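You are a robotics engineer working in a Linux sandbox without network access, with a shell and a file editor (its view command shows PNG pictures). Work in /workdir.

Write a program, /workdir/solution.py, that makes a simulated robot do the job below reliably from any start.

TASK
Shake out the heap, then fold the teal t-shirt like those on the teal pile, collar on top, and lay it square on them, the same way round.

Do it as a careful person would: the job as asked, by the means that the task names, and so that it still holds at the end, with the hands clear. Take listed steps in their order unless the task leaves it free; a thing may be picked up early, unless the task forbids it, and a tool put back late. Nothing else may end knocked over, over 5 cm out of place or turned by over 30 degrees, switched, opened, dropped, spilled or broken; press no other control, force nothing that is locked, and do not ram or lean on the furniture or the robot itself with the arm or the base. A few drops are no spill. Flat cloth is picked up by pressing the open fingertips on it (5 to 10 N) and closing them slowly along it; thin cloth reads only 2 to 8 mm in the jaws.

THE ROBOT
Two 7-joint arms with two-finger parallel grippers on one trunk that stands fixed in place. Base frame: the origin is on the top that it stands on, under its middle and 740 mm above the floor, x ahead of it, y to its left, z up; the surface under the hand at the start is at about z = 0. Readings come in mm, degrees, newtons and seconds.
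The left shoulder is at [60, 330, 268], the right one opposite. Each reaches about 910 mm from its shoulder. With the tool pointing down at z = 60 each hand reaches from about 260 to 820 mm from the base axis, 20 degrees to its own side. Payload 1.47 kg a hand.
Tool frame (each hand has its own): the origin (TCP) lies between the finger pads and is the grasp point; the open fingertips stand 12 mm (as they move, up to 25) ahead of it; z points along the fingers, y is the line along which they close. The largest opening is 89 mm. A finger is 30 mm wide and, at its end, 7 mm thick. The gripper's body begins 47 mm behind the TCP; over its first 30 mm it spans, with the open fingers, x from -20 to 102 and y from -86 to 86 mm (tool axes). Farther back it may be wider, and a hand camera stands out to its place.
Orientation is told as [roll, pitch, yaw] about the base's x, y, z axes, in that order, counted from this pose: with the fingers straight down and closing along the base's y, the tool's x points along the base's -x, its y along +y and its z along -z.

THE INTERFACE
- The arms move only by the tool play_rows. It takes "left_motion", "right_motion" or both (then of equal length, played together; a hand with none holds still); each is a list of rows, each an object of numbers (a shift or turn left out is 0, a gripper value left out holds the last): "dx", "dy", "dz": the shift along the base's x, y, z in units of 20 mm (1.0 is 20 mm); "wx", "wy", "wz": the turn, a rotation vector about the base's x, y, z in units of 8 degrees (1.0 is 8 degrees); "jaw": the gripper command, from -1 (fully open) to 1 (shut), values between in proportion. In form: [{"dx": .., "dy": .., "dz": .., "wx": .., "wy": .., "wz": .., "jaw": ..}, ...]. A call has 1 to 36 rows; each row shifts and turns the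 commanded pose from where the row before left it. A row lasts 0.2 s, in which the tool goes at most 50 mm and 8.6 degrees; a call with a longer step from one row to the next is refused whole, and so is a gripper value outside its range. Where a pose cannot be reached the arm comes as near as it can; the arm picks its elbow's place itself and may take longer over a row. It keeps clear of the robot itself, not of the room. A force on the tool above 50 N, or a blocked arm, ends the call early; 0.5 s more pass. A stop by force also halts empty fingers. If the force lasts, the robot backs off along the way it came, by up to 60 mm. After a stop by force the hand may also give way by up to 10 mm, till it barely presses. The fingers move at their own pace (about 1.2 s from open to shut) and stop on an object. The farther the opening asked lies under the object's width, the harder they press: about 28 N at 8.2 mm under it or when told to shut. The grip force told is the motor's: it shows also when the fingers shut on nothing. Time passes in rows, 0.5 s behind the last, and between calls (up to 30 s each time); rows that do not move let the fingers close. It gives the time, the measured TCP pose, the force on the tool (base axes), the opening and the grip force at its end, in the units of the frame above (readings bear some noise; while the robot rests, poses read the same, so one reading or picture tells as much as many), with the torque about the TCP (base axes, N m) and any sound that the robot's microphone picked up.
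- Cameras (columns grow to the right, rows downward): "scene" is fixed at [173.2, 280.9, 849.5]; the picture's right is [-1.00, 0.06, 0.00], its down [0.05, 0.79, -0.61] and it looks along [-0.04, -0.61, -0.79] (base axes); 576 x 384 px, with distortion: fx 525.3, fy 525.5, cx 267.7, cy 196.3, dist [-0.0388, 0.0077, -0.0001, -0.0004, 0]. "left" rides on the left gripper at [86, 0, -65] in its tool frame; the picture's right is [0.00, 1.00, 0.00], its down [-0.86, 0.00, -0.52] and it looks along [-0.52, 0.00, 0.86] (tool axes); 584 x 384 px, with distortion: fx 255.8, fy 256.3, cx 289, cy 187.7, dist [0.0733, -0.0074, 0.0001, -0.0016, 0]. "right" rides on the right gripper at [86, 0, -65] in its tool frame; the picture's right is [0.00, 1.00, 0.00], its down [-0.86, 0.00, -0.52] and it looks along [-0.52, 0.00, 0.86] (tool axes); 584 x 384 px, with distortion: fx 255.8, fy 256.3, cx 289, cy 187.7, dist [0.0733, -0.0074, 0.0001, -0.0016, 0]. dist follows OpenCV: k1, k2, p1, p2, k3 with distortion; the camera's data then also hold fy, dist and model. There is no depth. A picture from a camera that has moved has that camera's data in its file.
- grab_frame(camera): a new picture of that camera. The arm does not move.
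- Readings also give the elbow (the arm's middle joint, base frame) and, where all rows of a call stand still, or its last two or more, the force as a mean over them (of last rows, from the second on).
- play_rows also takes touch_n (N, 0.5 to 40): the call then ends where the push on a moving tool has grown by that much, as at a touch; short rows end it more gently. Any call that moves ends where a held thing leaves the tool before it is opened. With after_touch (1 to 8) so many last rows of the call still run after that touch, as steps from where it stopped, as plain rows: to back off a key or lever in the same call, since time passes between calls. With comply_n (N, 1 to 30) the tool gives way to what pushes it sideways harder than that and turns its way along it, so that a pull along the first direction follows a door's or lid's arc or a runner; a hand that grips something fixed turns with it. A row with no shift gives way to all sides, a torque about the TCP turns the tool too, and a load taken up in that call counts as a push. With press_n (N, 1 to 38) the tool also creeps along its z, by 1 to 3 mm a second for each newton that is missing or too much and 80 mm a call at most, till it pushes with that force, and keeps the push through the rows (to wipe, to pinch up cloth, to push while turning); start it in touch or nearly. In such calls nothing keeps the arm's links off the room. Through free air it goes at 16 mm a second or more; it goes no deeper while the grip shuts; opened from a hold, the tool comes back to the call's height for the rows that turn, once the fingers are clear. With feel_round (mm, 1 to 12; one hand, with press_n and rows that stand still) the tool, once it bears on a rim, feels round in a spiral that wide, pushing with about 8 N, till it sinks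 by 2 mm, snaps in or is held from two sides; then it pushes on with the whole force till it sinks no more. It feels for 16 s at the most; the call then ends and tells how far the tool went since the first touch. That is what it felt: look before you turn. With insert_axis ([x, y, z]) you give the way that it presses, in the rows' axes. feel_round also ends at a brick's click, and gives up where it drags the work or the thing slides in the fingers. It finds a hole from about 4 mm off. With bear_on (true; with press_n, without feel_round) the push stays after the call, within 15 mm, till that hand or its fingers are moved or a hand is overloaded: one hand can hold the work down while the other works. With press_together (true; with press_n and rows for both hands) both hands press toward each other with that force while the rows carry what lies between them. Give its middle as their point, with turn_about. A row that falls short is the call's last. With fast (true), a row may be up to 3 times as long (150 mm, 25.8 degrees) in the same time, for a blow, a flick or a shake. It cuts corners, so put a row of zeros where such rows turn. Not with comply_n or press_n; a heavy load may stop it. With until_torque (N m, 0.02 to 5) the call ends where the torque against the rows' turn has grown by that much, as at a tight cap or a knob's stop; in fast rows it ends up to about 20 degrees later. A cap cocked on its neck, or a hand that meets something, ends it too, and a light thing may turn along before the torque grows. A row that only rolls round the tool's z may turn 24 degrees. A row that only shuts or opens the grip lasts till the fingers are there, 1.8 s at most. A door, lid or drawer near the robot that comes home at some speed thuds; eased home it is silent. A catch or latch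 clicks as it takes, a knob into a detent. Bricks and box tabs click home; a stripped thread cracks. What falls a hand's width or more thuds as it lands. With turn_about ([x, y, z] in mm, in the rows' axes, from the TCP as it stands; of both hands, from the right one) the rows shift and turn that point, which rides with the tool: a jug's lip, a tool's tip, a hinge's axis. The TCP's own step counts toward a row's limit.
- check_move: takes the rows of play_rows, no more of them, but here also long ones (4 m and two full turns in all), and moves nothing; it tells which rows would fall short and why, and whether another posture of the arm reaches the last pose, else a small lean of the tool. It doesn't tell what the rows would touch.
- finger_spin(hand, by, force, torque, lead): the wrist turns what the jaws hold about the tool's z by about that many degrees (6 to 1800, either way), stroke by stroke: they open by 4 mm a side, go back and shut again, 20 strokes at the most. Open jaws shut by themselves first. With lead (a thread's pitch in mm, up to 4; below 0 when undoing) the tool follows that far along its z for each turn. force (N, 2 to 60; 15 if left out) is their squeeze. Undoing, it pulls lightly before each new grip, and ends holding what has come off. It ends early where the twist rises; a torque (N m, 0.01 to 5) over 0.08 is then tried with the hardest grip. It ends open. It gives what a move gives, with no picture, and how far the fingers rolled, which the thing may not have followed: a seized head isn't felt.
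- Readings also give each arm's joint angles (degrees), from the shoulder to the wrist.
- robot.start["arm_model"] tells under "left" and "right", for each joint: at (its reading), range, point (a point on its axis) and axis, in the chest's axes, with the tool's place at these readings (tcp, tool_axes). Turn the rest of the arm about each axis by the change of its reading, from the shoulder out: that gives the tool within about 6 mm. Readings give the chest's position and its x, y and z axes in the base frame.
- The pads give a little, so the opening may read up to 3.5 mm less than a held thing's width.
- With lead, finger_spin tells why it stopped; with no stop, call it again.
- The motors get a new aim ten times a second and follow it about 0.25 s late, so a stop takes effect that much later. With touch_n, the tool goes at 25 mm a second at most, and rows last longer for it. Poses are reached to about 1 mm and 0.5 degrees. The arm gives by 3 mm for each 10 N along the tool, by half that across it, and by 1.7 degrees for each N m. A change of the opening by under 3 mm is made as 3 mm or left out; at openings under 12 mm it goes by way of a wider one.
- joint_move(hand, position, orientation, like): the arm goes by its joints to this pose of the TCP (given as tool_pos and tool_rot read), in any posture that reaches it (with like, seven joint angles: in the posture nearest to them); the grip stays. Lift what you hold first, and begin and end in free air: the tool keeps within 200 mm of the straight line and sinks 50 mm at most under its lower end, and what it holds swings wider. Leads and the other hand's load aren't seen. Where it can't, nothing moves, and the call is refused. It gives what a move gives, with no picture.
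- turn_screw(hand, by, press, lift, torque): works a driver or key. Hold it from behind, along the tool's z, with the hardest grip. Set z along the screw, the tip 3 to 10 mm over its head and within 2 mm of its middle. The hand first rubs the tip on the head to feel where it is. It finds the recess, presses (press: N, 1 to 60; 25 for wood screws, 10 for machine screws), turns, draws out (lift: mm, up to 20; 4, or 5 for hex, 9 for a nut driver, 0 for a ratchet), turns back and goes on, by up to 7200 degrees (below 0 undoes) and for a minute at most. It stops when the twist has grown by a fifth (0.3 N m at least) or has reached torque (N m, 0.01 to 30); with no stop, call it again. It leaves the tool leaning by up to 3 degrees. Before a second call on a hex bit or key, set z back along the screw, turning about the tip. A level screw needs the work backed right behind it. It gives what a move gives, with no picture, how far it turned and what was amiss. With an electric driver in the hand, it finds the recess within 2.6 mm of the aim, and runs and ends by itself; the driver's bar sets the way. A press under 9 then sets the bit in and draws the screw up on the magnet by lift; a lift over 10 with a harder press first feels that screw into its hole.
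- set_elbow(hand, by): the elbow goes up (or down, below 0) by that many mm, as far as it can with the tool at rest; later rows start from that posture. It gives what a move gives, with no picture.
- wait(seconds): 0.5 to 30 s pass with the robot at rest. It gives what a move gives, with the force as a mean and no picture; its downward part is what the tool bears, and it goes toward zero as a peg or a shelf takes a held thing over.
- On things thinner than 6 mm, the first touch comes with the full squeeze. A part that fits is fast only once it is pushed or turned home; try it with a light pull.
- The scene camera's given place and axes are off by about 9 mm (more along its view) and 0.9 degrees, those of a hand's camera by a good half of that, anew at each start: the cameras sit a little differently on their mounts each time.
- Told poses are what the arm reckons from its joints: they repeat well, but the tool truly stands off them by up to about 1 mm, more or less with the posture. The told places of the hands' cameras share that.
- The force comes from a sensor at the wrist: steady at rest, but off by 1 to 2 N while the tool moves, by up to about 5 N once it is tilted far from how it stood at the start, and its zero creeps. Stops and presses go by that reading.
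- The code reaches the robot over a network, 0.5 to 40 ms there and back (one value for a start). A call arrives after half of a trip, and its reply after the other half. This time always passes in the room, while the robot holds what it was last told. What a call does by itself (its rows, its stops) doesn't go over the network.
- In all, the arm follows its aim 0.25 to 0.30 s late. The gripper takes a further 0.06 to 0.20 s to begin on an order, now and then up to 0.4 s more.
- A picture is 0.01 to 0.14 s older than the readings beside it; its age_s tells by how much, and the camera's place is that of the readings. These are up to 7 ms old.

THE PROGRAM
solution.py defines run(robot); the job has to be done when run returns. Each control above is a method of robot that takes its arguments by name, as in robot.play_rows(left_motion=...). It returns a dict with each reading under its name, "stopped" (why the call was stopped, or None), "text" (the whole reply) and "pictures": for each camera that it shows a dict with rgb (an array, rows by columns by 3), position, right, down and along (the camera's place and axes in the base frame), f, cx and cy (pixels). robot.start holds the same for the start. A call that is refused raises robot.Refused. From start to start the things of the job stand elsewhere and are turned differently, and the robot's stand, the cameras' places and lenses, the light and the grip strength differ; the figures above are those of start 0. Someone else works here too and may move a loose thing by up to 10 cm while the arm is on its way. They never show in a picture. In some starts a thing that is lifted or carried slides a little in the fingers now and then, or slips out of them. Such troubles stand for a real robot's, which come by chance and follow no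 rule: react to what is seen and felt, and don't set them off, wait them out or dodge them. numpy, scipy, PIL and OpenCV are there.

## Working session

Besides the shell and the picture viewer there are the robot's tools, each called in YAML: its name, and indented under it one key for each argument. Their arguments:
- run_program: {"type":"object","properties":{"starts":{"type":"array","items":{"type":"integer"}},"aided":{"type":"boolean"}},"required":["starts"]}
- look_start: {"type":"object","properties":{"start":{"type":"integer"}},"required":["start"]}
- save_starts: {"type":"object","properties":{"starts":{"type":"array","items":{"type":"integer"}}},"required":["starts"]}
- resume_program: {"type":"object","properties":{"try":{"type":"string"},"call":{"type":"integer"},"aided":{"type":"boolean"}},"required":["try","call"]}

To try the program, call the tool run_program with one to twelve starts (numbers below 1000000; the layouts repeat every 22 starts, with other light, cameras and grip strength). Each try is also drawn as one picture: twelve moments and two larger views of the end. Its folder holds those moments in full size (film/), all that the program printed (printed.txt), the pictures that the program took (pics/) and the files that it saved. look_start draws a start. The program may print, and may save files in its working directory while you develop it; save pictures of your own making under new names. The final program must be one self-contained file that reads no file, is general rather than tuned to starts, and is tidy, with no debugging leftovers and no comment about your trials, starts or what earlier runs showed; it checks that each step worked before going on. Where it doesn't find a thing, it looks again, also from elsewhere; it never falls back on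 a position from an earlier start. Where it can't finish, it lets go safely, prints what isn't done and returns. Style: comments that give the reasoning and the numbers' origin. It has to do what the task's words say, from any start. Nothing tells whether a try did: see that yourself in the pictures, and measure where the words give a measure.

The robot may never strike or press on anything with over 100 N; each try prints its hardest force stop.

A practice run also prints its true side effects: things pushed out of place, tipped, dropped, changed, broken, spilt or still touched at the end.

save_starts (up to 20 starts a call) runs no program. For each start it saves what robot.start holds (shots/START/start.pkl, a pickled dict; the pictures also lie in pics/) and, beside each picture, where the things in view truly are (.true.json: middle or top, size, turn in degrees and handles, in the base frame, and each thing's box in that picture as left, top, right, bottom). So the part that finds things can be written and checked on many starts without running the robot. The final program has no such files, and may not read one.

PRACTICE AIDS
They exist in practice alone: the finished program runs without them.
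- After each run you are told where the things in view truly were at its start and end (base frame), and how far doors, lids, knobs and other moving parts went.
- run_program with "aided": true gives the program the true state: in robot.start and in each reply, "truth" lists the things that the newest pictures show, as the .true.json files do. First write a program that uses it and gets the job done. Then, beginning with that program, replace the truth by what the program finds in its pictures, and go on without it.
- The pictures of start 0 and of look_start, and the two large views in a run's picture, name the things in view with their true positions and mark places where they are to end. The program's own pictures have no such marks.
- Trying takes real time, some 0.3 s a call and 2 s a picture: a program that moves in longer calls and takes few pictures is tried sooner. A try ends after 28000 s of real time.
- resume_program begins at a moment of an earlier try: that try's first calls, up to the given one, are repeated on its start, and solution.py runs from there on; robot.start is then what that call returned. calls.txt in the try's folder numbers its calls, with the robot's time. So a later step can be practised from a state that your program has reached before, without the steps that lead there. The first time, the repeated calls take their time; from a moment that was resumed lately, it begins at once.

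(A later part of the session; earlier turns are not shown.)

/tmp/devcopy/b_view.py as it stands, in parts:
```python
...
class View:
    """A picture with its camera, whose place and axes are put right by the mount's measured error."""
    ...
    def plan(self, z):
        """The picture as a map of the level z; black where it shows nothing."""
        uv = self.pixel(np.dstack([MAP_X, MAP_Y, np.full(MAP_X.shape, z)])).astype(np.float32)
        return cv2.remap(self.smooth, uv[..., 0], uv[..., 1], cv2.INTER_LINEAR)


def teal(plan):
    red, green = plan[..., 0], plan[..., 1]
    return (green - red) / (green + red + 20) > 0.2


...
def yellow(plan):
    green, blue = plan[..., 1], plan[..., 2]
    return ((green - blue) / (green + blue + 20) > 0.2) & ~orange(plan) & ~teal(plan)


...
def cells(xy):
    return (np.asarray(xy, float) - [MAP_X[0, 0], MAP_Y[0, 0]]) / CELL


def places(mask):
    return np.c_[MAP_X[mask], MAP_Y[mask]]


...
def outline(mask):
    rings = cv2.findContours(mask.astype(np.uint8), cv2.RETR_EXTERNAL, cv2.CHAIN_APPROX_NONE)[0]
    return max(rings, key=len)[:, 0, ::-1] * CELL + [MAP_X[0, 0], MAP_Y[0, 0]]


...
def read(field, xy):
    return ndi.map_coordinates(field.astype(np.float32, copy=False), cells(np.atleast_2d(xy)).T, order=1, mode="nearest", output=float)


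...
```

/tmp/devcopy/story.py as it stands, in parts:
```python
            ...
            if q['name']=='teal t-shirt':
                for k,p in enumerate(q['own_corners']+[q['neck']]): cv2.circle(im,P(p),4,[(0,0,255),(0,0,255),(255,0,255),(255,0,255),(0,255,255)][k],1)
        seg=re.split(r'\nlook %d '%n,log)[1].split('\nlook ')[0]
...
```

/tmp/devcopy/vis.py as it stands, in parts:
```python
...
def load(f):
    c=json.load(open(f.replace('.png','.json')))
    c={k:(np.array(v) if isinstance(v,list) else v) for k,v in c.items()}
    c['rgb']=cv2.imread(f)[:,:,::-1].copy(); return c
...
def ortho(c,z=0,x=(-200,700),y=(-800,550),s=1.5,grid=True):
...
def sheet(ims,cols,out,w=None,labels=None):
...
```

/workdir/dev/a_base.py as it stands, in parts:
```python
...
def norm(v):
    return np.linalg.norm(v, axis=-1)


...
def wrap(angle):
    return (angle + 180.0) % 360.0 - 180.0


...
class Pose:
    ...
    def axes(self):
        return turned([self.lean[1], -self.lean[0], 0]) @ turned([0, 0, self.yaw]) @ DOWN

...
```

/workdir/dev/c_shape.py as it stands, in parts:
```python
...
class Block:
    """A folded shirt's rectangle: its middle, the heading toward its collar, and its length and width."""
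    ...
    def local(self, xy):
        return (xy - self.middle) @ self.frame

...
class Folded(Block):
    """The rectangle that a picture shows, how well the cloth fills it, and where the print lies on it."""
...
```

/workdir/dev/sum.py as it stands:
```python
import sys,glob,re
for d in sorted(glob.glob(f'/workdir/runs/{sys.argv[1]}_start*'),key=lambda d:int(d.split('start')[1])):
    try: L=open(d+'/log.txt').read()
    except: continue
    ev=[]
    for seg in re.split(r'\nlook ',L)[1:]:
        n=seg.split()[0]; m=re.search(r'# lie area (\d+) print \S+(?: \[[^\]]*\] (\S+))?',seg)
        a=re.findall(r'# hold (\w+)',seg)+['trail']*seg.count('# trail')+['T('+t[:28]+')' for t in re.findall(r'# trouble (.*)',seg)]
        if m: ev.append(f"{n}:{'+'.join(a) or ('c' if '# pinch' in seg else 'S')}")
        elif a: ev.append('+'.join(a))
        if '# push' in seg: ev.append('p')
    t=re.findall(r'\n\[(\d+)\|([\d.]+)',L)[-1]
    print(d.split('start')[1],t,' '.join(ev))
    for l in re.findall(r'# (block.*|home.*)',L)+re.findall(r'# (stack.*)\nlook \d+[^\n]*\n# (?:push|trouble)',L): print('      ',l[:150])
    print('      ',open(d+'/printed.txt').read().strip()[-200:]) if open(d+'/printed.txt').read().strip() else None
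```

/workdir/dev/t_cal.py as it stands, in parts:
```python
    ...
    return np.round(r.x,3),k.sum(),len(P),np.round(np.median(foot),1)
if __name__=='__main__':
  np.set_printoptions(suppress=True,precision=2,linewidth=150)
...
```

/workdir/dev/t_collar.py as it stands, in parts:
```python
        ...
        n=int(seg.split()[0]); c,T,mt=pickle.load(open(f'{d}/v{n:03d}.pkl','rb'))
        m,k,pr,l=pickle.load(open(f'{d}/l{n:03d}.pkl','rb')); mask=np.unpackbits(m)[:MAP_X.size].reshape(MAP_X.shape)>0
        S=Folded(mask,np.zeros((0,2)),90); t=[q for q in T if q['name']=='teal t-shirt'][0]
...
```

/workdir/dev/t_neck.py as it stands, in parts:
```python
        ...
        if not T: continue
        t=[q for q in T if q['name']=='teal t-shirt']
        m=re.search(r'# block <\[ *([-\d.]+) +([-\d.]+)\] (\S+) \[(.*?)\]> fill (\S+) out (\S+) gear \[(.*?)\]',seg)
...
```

View /workdir/start0/pics/000_scene.png

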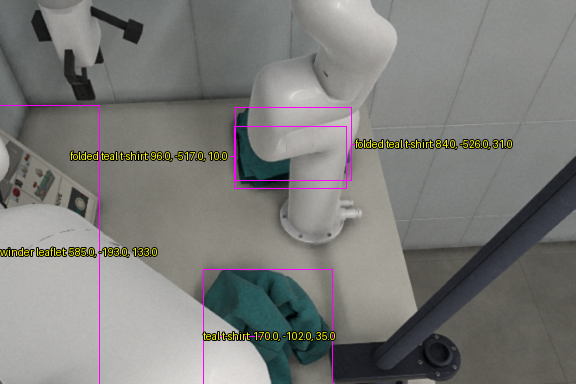

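```bash
cd /workdir/dev; cat strips.py; python strips.py 046
```

```text
import sys,glob,re,pickle,cv2,numpy as np,vis
from e_job import *
ims=[];lab=[]
for run in sys.argv[1].split(','):
  for d in sorted(glob.glob(f'/workdir/runs/{run}_start*'),key=lambda d:int(d.split('start')[1])):
    for seg in re.split(r'\nlook ',open(d+'/log.txt').read())[1:]:
        m=re.search(r'# block <\[ *([-\d.]+) +([-\d.]+)\] (\S+) \[(.*?)\]> fill (\S+) out (\S+) gear \[(.*?)\]',seg)
        if not m: continue
        n=int(seg.split()[0]); x,y=float(m.group(1)),float(m.group(2))
        c,t,mt=pickle.load(open(f'{d}/v{n:03d}.pkl','rb')); V=View(c,mt); c=dict(c,position=V.at,right=V.axes[0],down=V.axes[1],along=V.axes[2])
        im=vis.ortho(c,8,(x-135,x+135),(y-265,y+265),1.25,False)[:216,:424]; im=np.clip(255*(im/max(60,np.percentile(im,40)*1.6))**1.2,0,255).astype(np.uint8)
        ims.append(im); lab.append(f"{d.split('/')[-1].replace('_start',':')}:{n} {m.group(4)} f{m.group(5)} g{m.group(7)}")
while len(ims)%4: ims.append(np.zeros_like(ims[0])); lab.append('')
vis.sheet(ims,4,'/workdir/pics/a.png',labels=lab)
```

View /workdir/pics/a.png

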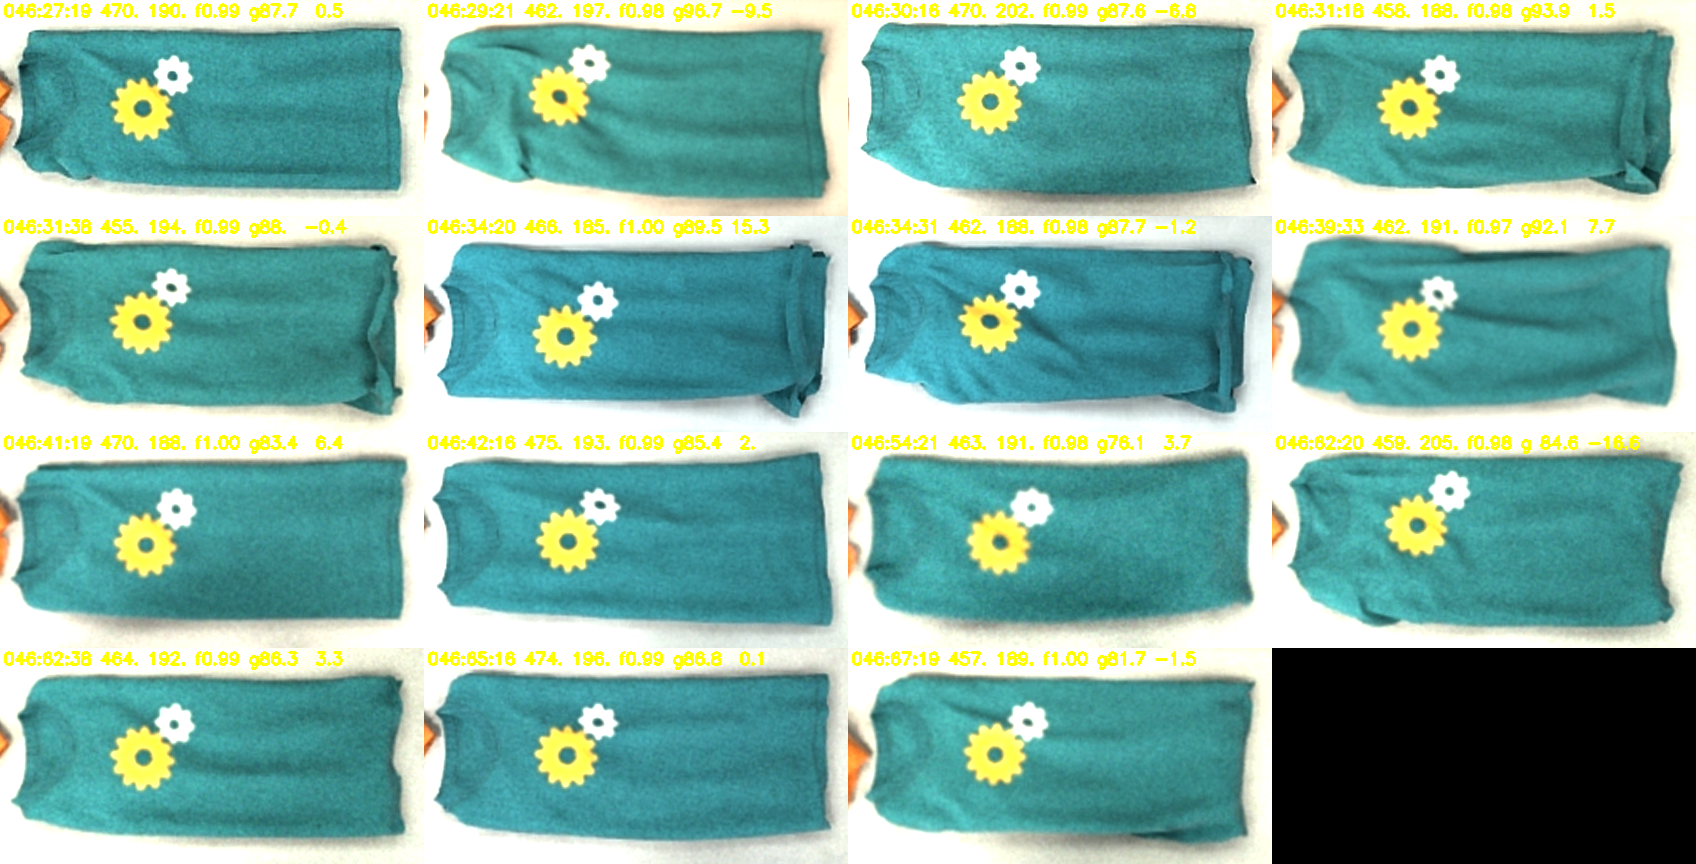

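```bash
cd /workdir/dev; grep -E "^# (push|stack|home|pile|survey|refused|can|trouble)" ../runs/046_start31/log.txt | cut -c1-200 | sed -n 1,60p; echo; grep -E "^# (push|stack|home|pile|survey|refused|can|trouble)" ../runs/046_start39/log.txt | cut -c1-200 | tail -42
```

```text
# survey [-0.4  0.3 -0.  -2.1 -4.3 -9.6] [-0.  -0.2  0.3  3.2  3.7 -4.2] 535.31 1062
# pile <[ 265. -506.] -9.5 [222. 197.]> 0.93
# pile <[ 265. -506.] -9.6 [222. 197.]> 0.93
# pile <[ 376. -253.] 88.0 [222. 197.]> 0.92
# stack <[ 372. -258.] 86.5 [232. 203.]> fill 1.00 out 10 gear [-35.   -0.2] <[ 376. -253.] 88.0 [222. 197.]> 14.29
# push <[ 376. -253.] 88.0 [222. 197.]> [  0. 120.  -1.]
# stack <[ 315. -358.] 50.2 [231. 203.]> fill 1.00 out 8 gear [-35.1   0.9] <[ 332. -365.] 48.7 [222. 197.]> 30.17
# push <[ 315. -358.] 50.2 [222. 197.]> [270.  85.  -1.]
# stack <[ 273. -289.] 19.9 [231. 204.]> fill 1.00 out 10 gear [-34.7   0.1] <[ 265. -289.] 22.4 [222. 197.]> 15.72
# push <[ 273. -289.] 19.9 [222. 197.]> [90. 85. -1.]
# stack <[ 269. -358.] -13.4 [232. 204.]> fill 1.00 out 5 gear [-35.7   2.2] <[ 282. -373.] -7.9 [222. 197.]> 29.29
# push <[ 269. -358.] -13.4 [222. 197.]> [90.  30.   0.5]
# stack <[ 267. -374.] -12.5 [231. 204.]> fill 1.00 out 8 gear [-35.3   1.5] <[ 263. -388.] -8.5 [222. 197.]> 24.62
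# push <[ 267. -374.] -12.5 [222. 197.]> [ 90. 120.   0.]
# stack <[ 237. -476.] -20.0 [232. 204.]> fill 1.00 out 8 gear [-35.8   1.2] <[ 241. -491.] -12.5 [222. 197.]> 30.4
# home <[ 237. -476.] -20.0 [222. 197.]> <[ 265. -506.] -9.6 [222. 197.]>
# trouble the pile isn't back in its place
# pile <[ 240. -482.] -17.4 [222. 197.]> 0.92
# pile <[ 265. -504.] -10.5 [222. 197.]> 0.91
# pile <[ 265. -505.] -10.4 [222. 197.]> 0.91
# pile <[ 370. -253.] 86.8 [222. 197.]> 0.91
# stack <[ 366. -258.] 88.3 [234. 208.]> fill 1.00 out 7 gear [-37.3   2.6] <[ 370. -253.] 86.8 [222. 197.]> 18.97
# push <[ 370. -253.] 86.8 [222. 197.]> [ 0. 85. -1.]
# stack <[ 331. -335.] 59.5 [233. 209.]> fill 1.00 out 8 gear [-37.7   2.5] <[ 345. -334.] 59.0 [222. 197.]> 26.83
# push <[ 331. -335.] 59.5 [222. 197.]> [180.   30.    0.5]
# stack <[ 342. -317.] 62.4 [233. 209.]> fill 1.00 out 8 gear [-37.7   1.9] <[ 345. -308.] 64.4 [222. 197.]> 16.51
# push <[ 342. -317.] 62.4 [222. 197.]> [ 0. 85. -1.]
# stack <[ 275. -378.] 35.0 [233. 209.]> fill 0.99 out 8 gear [-38.    3.2] <[ 285. -380.] 34.5 [222. 197.]> 21.86
# push <[ 275. -378.] 35.0 [222. 197.]> [ 90. 120.  -1.]
# stack <[ 294. -479.] -10.7 [234. 209.]> fill 1.00 out 8 gear [-38.7   2.9] <[ 307. -494.] -4.2 [222. 197.]> 27.68
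# push <[ 294. -479.] -10.7 [222. 197.]> [90. 30.  0.]
# stack <[ 289. -498.] -13.2 [233. 209.]> fill 1.00 out 10 gear [-38.1   1.7] <[ 288. -509.] -10.7 [222. 197.]> 23.19
# home <[ 289. -498.] -13.2 [222. 197.]> <[ 265. -505.] -10.4 [222. 197.]>
# stack <[ 289. -499.] -11.2 [233. 209.]> fill 1.00 out 8 gear [-38.    2.8] <[ 289. -498.] -13.2 [222. 197.]> 16.95

# survey [ 0.  -0.5  0.2  1.   3.4  0.4] [-0.   0.6 -0.1  0.8  3.9 -2.1] 536.03 1303
# pile <[ 181. -573.] -27.4 [222. 197.]> 0.91
# pile <[ 179. -573.] -27.0 [222. 197.]> 0.92
# pile <[ 377. -259.] 88.4 [222. 197.]> 0.92
# stack <[ 371. -266.] 85.9 [230. 211.]> fill 0.99 out 8 gear [-36.4  11.5] <[ 377. -259.] 88.4 [222. 197.]> 15.34
# push <[ 377. -259.] 88.4 [222. 197.]> [ 0. 55. -1.]
# stack <[ 354. -318.] 67.4 [230. 211.]> fill 0.99 out 7 gear [-36.9  12.1] <[ 367. -314.] 70.4 [222. 197.]> 20.13
# push <[ 354. -318.] 67.4 [222. 197.]> [ 0. 55. -1.]
# stack <[ 314. -370.] 49.4 [230. 212.]> fill 0.99 out 7 gear [-37.3  13. ] <[ 325. -365.] 49.4 [222. 197.]> 18.26
# push <[ 314. -370.] 49.4 [222. 197.]> [ 0. 85.  1.]
# stack <[ 285. -456.] 75.7 [231. 211.]> fill 0.99 out 8 gear [-37.6  11.6] <[ 275. -446.] 77.2 [222. 197.]> 21.77
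# push <[ 285. -456.] 75.7 [222. 197.]> [  0. 120.  -1.]
# stack <[ 202. -550.] 34.9 [233. 212.]> fill 0.99 out 8 gear [-38.8  11.8] <[ 218. -556.] 36.4 [222. 197.]> 25.72
# push <[ 202. -550.] 34.9 [222. 197.]> [180.   85.   -0.5]
# stack <[ 265. -518.] 24.0 [231. 212.]> fill 0.99 out 8 gear [-37.9  12.3] <[ 277. -511.] 21.0 [222. 197.]> 25.72
# push <[ 265. -518.] 24.0 [222. 197.]> [180.   55.    0.5]
# stack <[ 303. -499.] 30.0 [231. 212.]> fill 0.99 out 7 gear [-37.8  12.4] <[ 313. -492.] 33.0 [222. 197.]> 19.0
# push <[ 303. -499.] 30.0 [222. 197.]> [ 0. 55. -1.]
# stack <[ 242. -515.] 14.0 [231. 213.]> fill 0.98 out 9 gear [-37.3  15.3] <[ 252. -518.] 12.0 [222. 197.]> 17.26
# push <[ 242. -515.] 14.0 [222. 197.]> [ 0. 55. -1.]
# stack <[ 179. -513.] -8.0 [233. 212.]> fill 0.99 out 7 gear [-38.8  12.3] <[ 187. -520.] -4.0 [222. 197.]> 18.06
# push <[ 179. -513.] -8.0 [222. 197.]> [90. 55. -1.]
# stack <[ 155. -558.] -32.0 [233. 211.]> fill 0.99 out 7 gear [-39.1  11.9] <[ 163. -566.] -26.0 [222. 197.]> 19.4
# push <[ 155. -558.] -32.0 [222. 197.]> [180.  30.   1.]
# stack <[ 155. -559.] -31.2 [233. 211.]> fill 0.99 out 6 gear [-39.1  12.7] <[ 182. -572.] -22.2 [222. 197.]> 43.0
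# push <[ 155. -559.] -31.2 [222. 197.]> [180.  30.   1.]
# stack <[ 169. -564.] -28.4 [232. 212.]> fill 0.99 out 8 gear [-38.7  11.2] <[ 182. -572.] -21.4 [222. 197.]> 23.81
# home <[ 169. -564.] -28.4 [222. 197.]> <[ 179. -573.] -27.0 [222. 197.]>
# stack <[ 169. -564.] -26.9 [232. 212.]> fill 0.99 out 6 gear [-38.8  12.4] <[ 169. -564.] -28.4 [222. 197.]> 15.21
```

```bash
cd /workdir/dev; python - <<'E'
import glob,re,pickle,numpy as np
# true end displacement of the two pile shirts
from e_job import *
for d in sorted(glob.glob('/workdir/runs/04[56]_start*')):
    fs=sorted(glob.glob(d+'/v*.pkl')); first=last=None
    for f in fs:
        T=pickle.load(open(f,'rb'))[1] or []
        p=sorted([q for q in T if q['name'].startswith('folded')],key=lambda q:-q['centre'][2])
        if len(p)==2:
            first=first or p; last=p
    log=open(d+'/log.txt').read(); h=re.findall(r'# home (.*)',log)
    if h: print(d[-11:],[(int(norm(np.array(a['centre'][:2])-b['centre'][:2])),int(wrap(b['yaw']-a['yaw']))) for a,b in zip(first,last)],re.sub(r'\[222. 197.\]','',h[-1]), 'top-bottom',np.array(first[0]['centre'][:2])-first[1]['centre'][:2],np.array(last[0]['centre'][:2])-last[1]['centre'][:2])
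E
```

```text
045_start11 [(13, 1), (14, 1)] <[ 265. -520.] -20.2 > <[ 264. -509.] -19.5 > top-bottom [-9.  0.] [-10.   0.]
045_start13 [(13, 3), (14, 3)] <[  94. -552.] 29.6 > <[ 103. -548.] 29.9 > top-bottom [-5. -8.] [-3. -9.]
045_start14 [(281, 100), (285, 100)] <[ 234. -484.] -5.1 > <[ 241. -502.] -9.1 > top-bottom [-9.  3.] [ 6. -9.]
045_start16 [(31, 16), (34, 16)] <[ 128. -503.] 17.8 > <[ 135. -536.] 3.3 > top-bottom [-13.  -8.] [ -7. -11.]
/045_start2 [(24, 4), (27, 2)] <[  79. -502.] 3.5 > <[  93. -528.] 0.2 > top-bottom [-9. -6.] [-10.  -9.]
/045_start4 [(22, 0), (22, -1)] <[ 168. -538.] -29.2 > <[ 174. -565.] -28.6 > top-bottom [-10.  -4.] [-9. -4.]
/045_start6 [(18, 10), (19, 10)] <[  94. -552.] 16.4 > <[  93. -571.] 7.5 > top-bottom [-11. -12.] [ -8. -13.]
/045_start8 [(19, 14), (24, 15)] <[ 147. -510.] 13.6 > <[ 153. -529.] 1.8 > top-bottom [-10.  -6.] [ -6. -13.]
046_start27 [(9, 13), (11, 12)] <[ 277. -407.] 33.7 > <[ 280. -421.] 21.9 > top-bottom [-8. -9.] [ -6. -11.]
046_start29 [(10, -10), (3, -7)] <[ 284. -349.] -6.3 > <[ 286. -365.] 3.2 > top-bottom [-13.  -8.] [-9.  5.]
046_start30 [(9, 0), (11, 0)] <[ 140. -518.] 0.3 > <[ 152. -528.] 0.5 > top-bottom [-10.  -6.] [-7. -7.]
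046_start31 [(1, -1), (3, 0)] <[ 289. -498.] -13.2 > <[ 265. -505.] -10.4 > top-bottom [-9.  5.] [-7.  9.]
046_start34 [(294, 83), (284, 83)] <[ 209. -570.] 5.6 > <[ 213. -569.] 7.0 > top-bottom [-11. -11.] [ 5. -9.]
046_start39 [(4, 2), (7, 3)] <[ 169. -564.] -28.4 > <[ 179. -573.] -27.0 > top-bottom [-10.  -5.] [-7. -6.]
046_start41 [(2, -1), (4, -2)] <[  59. -548.] -0.2 > <[  71. -553.] 2.7 > top-bottom [-12.  -8.] [-8. -7.]
046_start42 [(6, -17), (6, -15)] <[ 287. -408.] -19.8 > <[ 294. -423.] -4.9 > top-bottom [-9.  0.] [-4.  3.]
046_start54 [(16, 18), (9, 18)] <[ 108. -532.] -10.8 > <[ 111. -549.] -28.6 > top-bottom [-10.  -5.] [-7.  3.]
046_start62 [(294, 69), (288, 67)] <[ 218. -519.] -29.8 > <[ 231. -545.] -29.3 > top-bottom [-10.  -3.] [-10.   3.]
046_start65 [(21, 9), (24, 9)] <[ 260. -456.] 25.8 > <[ 287. -465.] 18.3 > top-bottom [ -8. -11.] [-4. -7.]
046_start67 [(5, 5), (0, 4)] <[ 251. -538.] 1.1 > <[ 247. -539.] -6.6 > top-bottom [-9.  1.] [-6. -3.]
```

```bash
cd /workdir/dev; cat > t_rough.py <<'E'
import sys,glob,re,pickle,cv2,numpy as np,vis
from e_job import *
def creases(plan,mask,s1=1.5,s2=5):
    plain=mask&teal(plan)
    plain=ndi.binary_erosion(plain,iterations=4)
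    g=np.log(plan[...,1]+plan[...,2]+10); w=plain.astype(np.float32)
    B=lambda s: cv2.GaussianBlur(g*w,(0,0),s)/(cv2.GaussianBlur(w,(0,0),s)+1e-6)
    return (B(s1)-B(s2))*plain,plain
def neck(mask,strip):
    ring=strip.local(outline(mask)); ring=ring[ring[:,0]>strip.size[0]/2-45]
    prof=np.full(121,-99.)
    np.maximum.at(prof,np.clip(np.round(ring[:,1]/2).astype(int)+60,0,120),ring[:,0]-strip.size[0]/2)
    prof=ndi.grey_closing(prof,3)
    best=None
    for c in range(-25,26):
        for h in range(21,31):
            l,r=prof[60+c-h],prof[60+c+h]
            sc=l+r-np.maximum(prof[60+c-h+8:60+c+h-7].mean(),-45)*1.2-0.4*(np.maximum(prof[max(0,60+c-h-7)],l-15)+np.maximum(prof[min(120,60+c+h+7)],r-15))
            if best is None or sc>best[0]: best=(sc,2*c,2*h,l,r)
    return best
if __name__=='__main__':
  ims=[];lab=[]
  for run in sys.argv[1].split(','):
    for d in sorted(glob.glob(f'/workdir/runs/{run}_start*'),key=lambda d:int(d.split('start')[1])):
      segs=re.split(r'\nlook ',open(d+'/log.txt').read())[1:]
      for i,seg in enumerate(segs):
        m=re.search(r'# block <\[ *([-\d.]+) +([-\d.]+)\] (\S+) \[(.*?)\]> fill (\S+) out (\S+) gear \[(.*?)\]',seg)
        if not m: continue
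        n=int(seg.split()[0]); x,y=float(m.group(1)),float(m.group(2))
        c,t,mt=pickle.load(open(f'{d}/v{n:03d}.pkl','rb')); V=View(c,mt); plan=V.plan(5.)
        mask=np.unpackbits(pickle.load(open(f'{d}/l{n:03d}.pkl','rb'))[0])[:MAP_X.size].reshape(MAP_X.shape)>0
        strip=Folded(mask,places(mask&yellow(plan)),90)
        dog,plain=creases(plan,mask); nk=neck(mask,strip)
        sh=[q for q in t or [] if q['name']=='teal t-shirt']
        tn=strip.local(np.array(sh[0]['neck'][:2]))[1] if sh else 0
        loc=strip.local(np.dstack([MAP_X,MAP_Y]))
        hem=plain&(loc[...,0]<-150); rest=plain&(loc[...,0]>-150)
        rms=lambda m:1000*np.sqrt((dog[m]**2).mean())
        after=''
        for s2 in segs[i+1:i+7]:
            if '# block' in s2: break
            if '# stack' in s2:
                T=pickle.load(open(f'{d}/v{int(s2.split()[0]):03d}.pkl','rb'))[1]; q=[q for q in T if q['name']=='teal t-shirt'][0]
                pl=sorted([q for q in T if q['name'].startswith('folded')],key=lambda q:-q['centre'][2])
                if pl: P=Block(pl[0]['centre'][:2],pl[0]['yaw']+90,[222,197]); after=f"top {q['top_z']} neck {P.local(np.array(q['neck'][:2]))[1]:.0f}"
                break
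        name=f"{d.split('/')[-1].replace('_start',':')}:{n}"
        print(f"{name:11s} L{strip.size[0]:.0f} W{strip.size[1]:.0f} hem {rms(hem):4.0f} rest {rms(rest):4.0f} big {4*(np.abs(dog)>.06).sum():5d} neck {nk[1]:4d} h{nk[2]} sc{nk[0]:3.0f} true {tn:4.0f} gear {strip.gear[1]:4.0f} ztop {sh[0]['top_z'] if sh else 0}",after)
        cx,cy=cells([x,y]).astype(int); im=np.clip(128+1000*dog[cx-65:cx+65,cy-130:cy+130],0,255).astype(np.uint8)[::-1,::-1]
        ims.append(cv2.cvtColor(im,cv2.COLOR_GRAY2RGB)); lab.append(f"{name} {rms(hem):.0f} {rms(rest):.0f}")
  while len(ims)%6: ims.append(np.zeros_like(ims[0])); lab.append('')
  vis.sheet(ims,6,'/workdir/pics/a.png',labels=lab)
E
python t_rough.py 043,044,045,046
```

```text
043:0:26    L470 W190 hem   18 rest   28 big  1824 neck   10 h50 sc 25 true   18 gear   13 ztop 27.0 top 74.0 neck 17
043:1:19    L458 W184 hem   18 rest   26 big  1868 neck   10 h48 sc 16 true   13 gear    6 ztop 33.0 
043:1:27    L466 W204 hem   21 rest   26 big  1524 neck    2 h50 sc 16 true    6 gear  -17 ztop 34.0 top 83.0 neck 6
043:2:20    L470 W181 hem   21 rest   23 big   428 neck   14 h56 sc 22 true   14 gear   20 ztop 26.0 
043:2:28    L468 W187 hem   19 rest   28 big  2164 neck   14 h50 sc 22 true   23 gear   11 ztop 39.0 
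043:3:17    L466 W196 hem   19 rest   21 big   540 neck   10 h56 sc 22 true   16 gear   11 ztop 28.0 top 82.0 neck 12
043:5:19    L470 W190 hem   17 rest   21 big   580 neck   -4 h50 sc 17 true    1 gear    4 ztop 27.0 
043:5:27    L466 W197 hem   21 rest   22 big   628 neck    6 h52 sc 24 true   13 gear   -2 ztop 30.0 
043:7:19    L472 W191 hem   16 rest   27 big  1484 neck    4 h50 sc 17 true    9 gear   -2 ztop 33.0 
043:9:24    L472 W181 hem   23 rest   28 big  1856 neck   16 h56 sc 24 true   19 gear   19 ztop 29.0 
043:10:19   L456 W174 hem   18 rest   25 big  1288 neck   18 h56 sc 25 true   22 gear   28 ztop 39.0 
043:10:22   L464 W194 hem   23 rest   27 big  1932 neck   10 h56 sc 24 true   15 gear    6 ztop 28.0 
043:18:19   L459 W191 hem   22 rest   20 big   948 neck   12 h46 sc 21 true   18 gear   -4 ztop 32.0 
043:19:20   L476 W194 hem   16 rest   27 big  1920 neck  -14 h52 sc 15 true   -8 gear   -0 ztop 25.0 
043:19:29   L461 W180 hem   24 rest   35 big  3396 neck   14 h44 sc 19 true   34 gear   -3 ztop 36.0 
043:21:16   L470 W193 hem   20 rest   23 big   624 neck   12 h48 sc 20 true   18 gear   -0 ztop 29.0 
043:21:30   L466 W197 hem   23 rest   22 big   976 neck   14 h52 sc 17 true   23 gear   -1 ztop 30.0 
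045:2:20    L476 W190 hem   14 rest   23 big   612 neck    0 h52 sc 20 true    3 gear   10 ztop 26.0 top 78.0 neck 12
045:4:21    L461 W190 hem   49 rest   24 big  4040 neck   10 h52 sc 18 true   16 gear    9 ztop 37.0 top 82.0 neck 18
045:6:20    L474 W188 hem   16 rest   25 big  1164 neck    2 h50 sc 17 true    6 gear    4 ztop 33.0 top 76.0 neck -1
045:8:16    L472 W190 hem   14 rest   20 big   380 neck    8 h48 sc 21 true   13 gear   12 ztop 28.0 top 74.0 neck 27
045:8:33    L458 W188 hem   56 rest   19 big  2036 neck   20 h54 sc 24 true   23 gear   12 ztop 41.0 top 85.0 neck 27
045:11:20   L459 W183 hem   35 rest   19 big   988 neck   10 h54 sc 22 true   12 gear    6 ztop 34.0 top 81.0 neck 11
045:13:20   L476 W198 hem   21 rest   38 big  3472 neck  -20 h48 sc 12 true  -14 gear   -5 ztop 38.0 top 88.0 neck -18
045:14:20   L460 W196 hem   25 rest   25 big  1612 neck   -2 h52 sc 18 true    8 gear   -7 ztop 32.0 
045:16:30   L465 W188 hem   16 rest   22 big  1112 neck   12 h50 sc 24 true   17 gear   17 ztop 27.0 top 74.0 neck 19
045:20:19   L469 W201 hem   18 rest   22 big  1160 neck    6 h46 sc 12 true    7 gear   -4 ztop 29.0 top 79.0 neck 0
045:20:34   L464 W179 hem   20 rest   22 big   936 neck   12 h48 sc 22 true   21 gear    7 ztop 35.0 
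045:20:37   L463 W194 hem   14 rest   26 big  1560 neck    8 h46 sc 18 true   21 gear   -8 ztop 37.0 top 82.0 neck 16
045:21:19   L470 W196 hem   16 rest   25 big  1660 neck    6 h50 sc 20 true   11 gear   -5 ztop 29.0 top 78.0 neck 12
046:27:19   L470 W190 hem   20 rest   28 big  2604 neck   -2 h46 sc 14 true    4 gear    1 ztop 31.0 top 74.0 neck 6
046:29:21   L462 W197 hem   21 rest   34 big  3924 neck   10 h54 sc 16 true   25 gear  -10 ztop 40.0 top 96.0 neck 30
046:30:16   L470 W202 hem   19 rest   20 big   432 neck   -2 h54 sc 20 true    5 gear   -7 ztop 26.0 top 81.0 neck 6
046:31:18   L458 W188 hem   61 rest   24 big  3172 neck    2 h56 sc 27 true   10 gear    2 ztop 47.0 top 86.0 neck 7
046:31:38   L455 W194 hem   53 rest   23 big  3280 neck    8 h54 sc 20 true   13 gear   -0 ztop 42.0 
046:34:20   L466 W185 hem   43 rest   23 big  2524 neck    8 h56 sc 22 true    9 gear   15 ztop 36.0 
046:34:31   L462 W188 hem   55 rest   30 big  5316 neck    0 h48 sc 19 true   12 gear   -1 ztop 38.0 top 90.0 neck 28
046:39:33   L462 W191 hem   23 rest   33 big  3836 neck   18 h48 sc 20 true   35 gear    8 ztop 32.0 top 78.0 neck 36
046:41:19   L470 W188 hem   16 rest   17 big   408 neck   -2 h50 sc 17 true    1 gear    6 ztop 24.0 top 74.0 neck 10
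046:42:16   L475 W193 hem   17 rest   22 big   464 neck    6 h56 sc 21 true    7 gear    2 ztop 25.0 top 79.0 neck 8
046:54:21   L463 W191 hem   16 rest   20 big   420 neck   -8 h50 sc 15 true   -3 gear    4 ztop 29.0 top 79.0 neck -2
046:62:20   L459 W205 hem   19 rest   25 big  1664 neck  -16 h52 sc 20 true   -7 gear  -17 ztop 35.0 top 88.0 neck -6
046:62:38   L464 W192 hem   18 rest   25 big  1492 neck    6 h52 sc 21 true   12 gear    3 ztop 28.0 top 74.0 neck 8
046:65:16   L474 W196 hem   19 rest   19 big   268 neck    0 h56 sc 19 true    6 gear    0 ztop 27.0 top 80.0 neck 3
046:67:19   L457 W189 hem   27 rest   24 big  1480 neck    2 h52 sc 16 true    7 gear   -1 ztop 32.0 top 83.0 neck 6
```

View /workdir/pics/a.png

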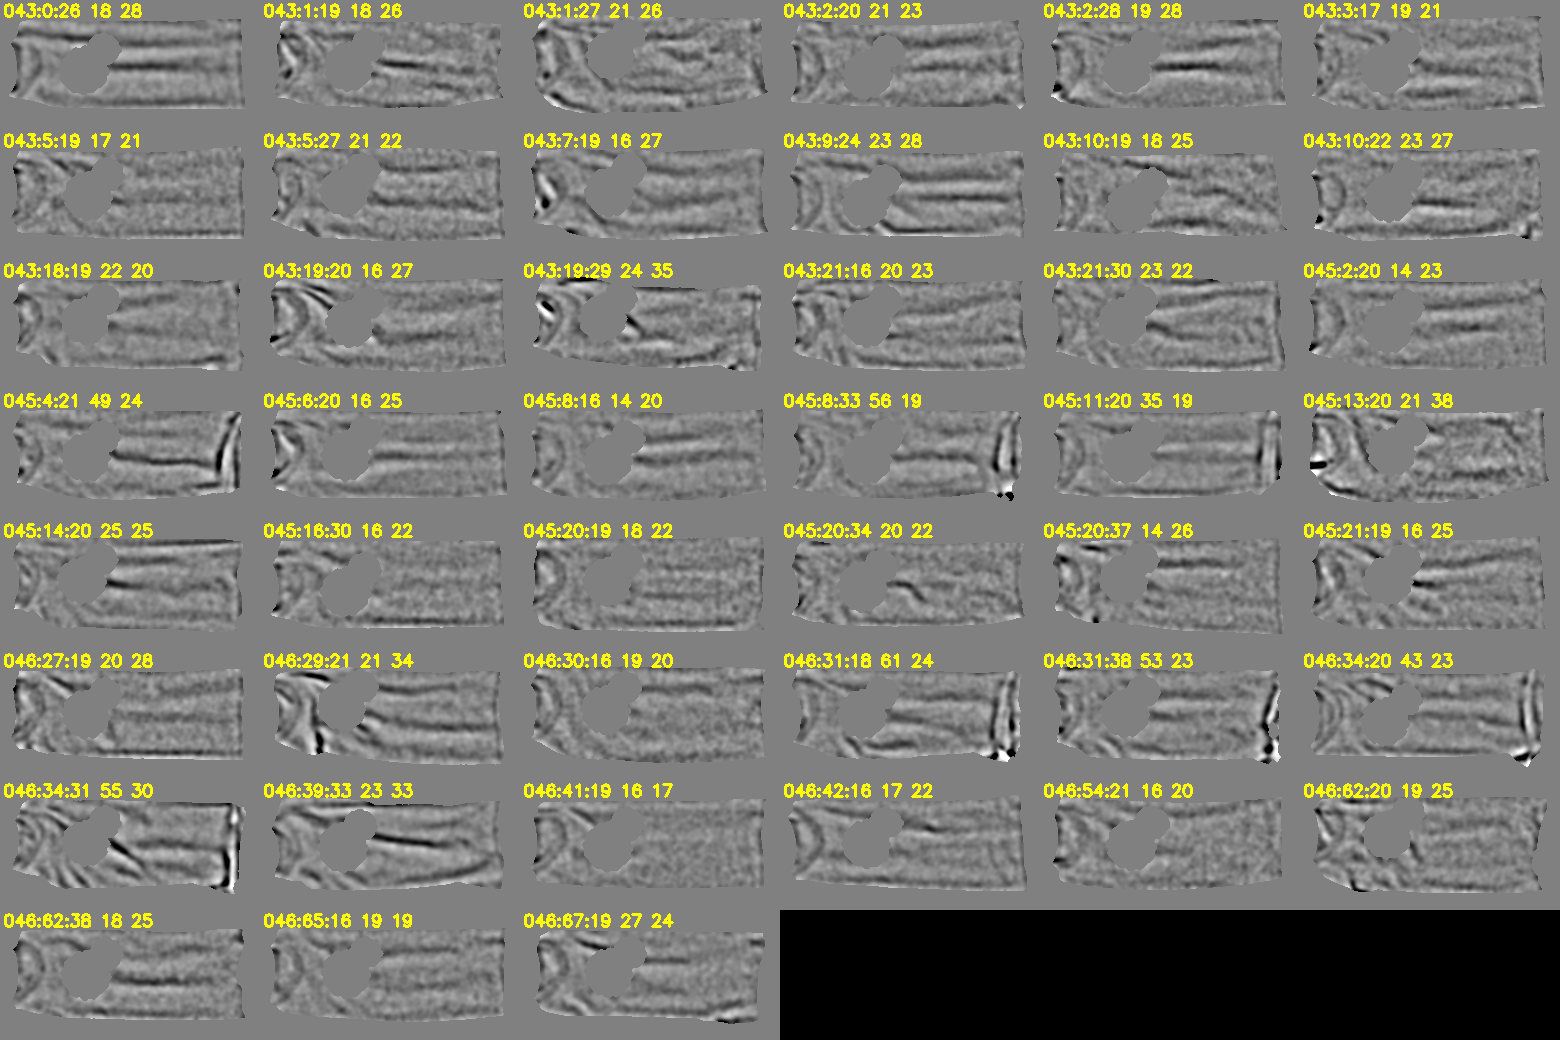

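```bash
cd /workdir/dev; cat story.py | head -40; python sum.py 045 | grep -E "^(4|8|11) " | cut -c1-260; cat > big.py <<'E'
import sys,pickle,cv2,numpy as np,vis
from e_job import *
args=sys.argv[1:]; cols=4; s=1.5
if '-c' in args: i=args.index('-c'); cols=int(args[i+1]); del args[i:i+2]
ims=[];lab=[]
for a in args:
    r,st,vs=a.split(':')
    for v in vs.split(','):
        c,t,m=pickle.load(open(f'/workdir/runs/{r}_start{st}/v{int(v):03d}.pkl','rb')); V=View(c,m); c=dict(c,position=V.at,right=V.axes[0],down=V.axes[1],along=V.axes[2])
        X=(20,560);Y=(-310,350)
        im=vis.ortho(c,8,X,Y,s,False)[:360,:440]; im=np.clip(255*(im/max(60,np.percentile(im,20)*1.9))**1.2,0,255).astype(np.uint8)
        P=lambda p:(int((Y[1]-p[1])/s),int((X[1]-p[0])/s))
        for q in [q for q in t or [] if q['name']=='teal t-shirt']:
            for k,p in enumerate(q['own_corners']+[q['neck']]): cv2.circle(im,P(p),4,[(0,0,255),(0,0,255),(255,0,255),(255,0,255),(0,255,255)][k],1)
        ims.append(im); lab.append(f'{r}:{st}:{v}')
while len(ims)%cols: ims.append(np.zeros_like(ims[0])); lab.append('')
vis.sheet(ims,cols,'/workdir/pics/a.png',labels=lab)
E
python big.py 046:31:14,15,16,17 046:34:16,17,18,19 045:4:17,18,19,20
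```

```text
"""story.py run starts  -> one row of overhead views per start, with the fitted lie drawn"""
import sys,glob,pickle,cv2,numpy as np,re,os
sys.path.insert(0,'/workdir/dev')
import vis
from c_shape import *
args=sys.argv[1:]
def opt(k,d):
    if k in args:
        i=args.index(k); v=args[i+1]; del args[i:i+2]; return v
    return d
s=float(opt('-s',2)); cols=int(opt('-c',5)); first=int(opt('-f',11)); last=int(opt('-l',999)); X=(-20,560); Y=(-350,370)
ims=[];lab=[]
for st in args[1].split(','):
    d=f'/workdir/runs/{args[0]}_start{st}'
    log=open(d+'/log.txt').read()
    for f in sorted(glob.glob(d+'/l0*.pkl')):
        n=int(f[-7:-4])
        if not first<=n<=last: continue
        c,t,m=pickle.load(open(f'{d}/v{n:03d}.pkl','rb')); V=View(c,m); c=dict(c,position=V.at,right=V.axes[0],down=V.axes[1],along=V.axes[2])
        im=vis.ortho(c,5,X,Y,s,False); im=np.clip(255*(im/max(60,np.percentile(im,85)*1.1))**.7,0,255).astype(np.uint8)
        P=lambda p:(int((Y[1]-p[1])/s),int((X[1]-p[0])/s))
        _,_,pr,l=pickle.load(open(f,'rb'))
        if l:
            lie=Lie(*l[0])
            for p in lie.place(EDGE)[::2]: cv2.circle(im,P(p),0,(255,255,255) if l[1]>.8 else (0,0,0),-1)
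        for q in t or []:
            if q['name']=='teal t-shirt':
                for k,p in enumerate(q['own_corners']+[q['neck']]): cv2.circle(im,P(p),4,[(0,0,255),(0,0,255),(255,0,255),(255,0,255),(0,255,255)][k],1)
        seg=re.split(r'\nlook %d '%n,log)[1].split('\nlook ')[0]
        for mm in re.finditer(r'# pinch (.*)',seg):
            for h,v in re.findall(r"'(left|right)': <\[([^\]]*)\]",mm.group(1)):
                cv2.drawMarker(im,P([float(x) for x in v.split()]),(0,255,0) if h=='left' else (255,128,0),cv2.MARKER_TILTED_CROSS,10,2)
        act=' '.join(re.findall(r'# hold (\w+)',seg)+['T']*seg.count('# trouble'))
        ims.append(im); lab.append(f'{st}:{n} '+(f'{l[1]:.2f} ' if l else '')+act)
    while len(ims)%cols: ims.append(np.zeros_like(ims[0])); lab.append('')
vis.sheet(ims,cols,'/workdir/pics/a.png',labels=lab)
4 ('2692', '516.9') 12:trail 13:c 14:trail 15:c 16:c 17:hem 18:shoulder 19:flip 20:fold 21:S half p p p p p p
8 ('3615', '755.2') 12:trail 13:c 14:side 15:fold 16:S half p T(a move ended early: stopped ) p 24:trail 25:c 26:trail 27:c 28:c 29:c 30:shoulder 31:flip 32:fold 33:S half p p p p p
11 ('2438', '473.2') 12:trail 13:c 14:hem 15:shoulder 16:flip 17:c 18:flip 19:fold 20:S half p p p p
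```

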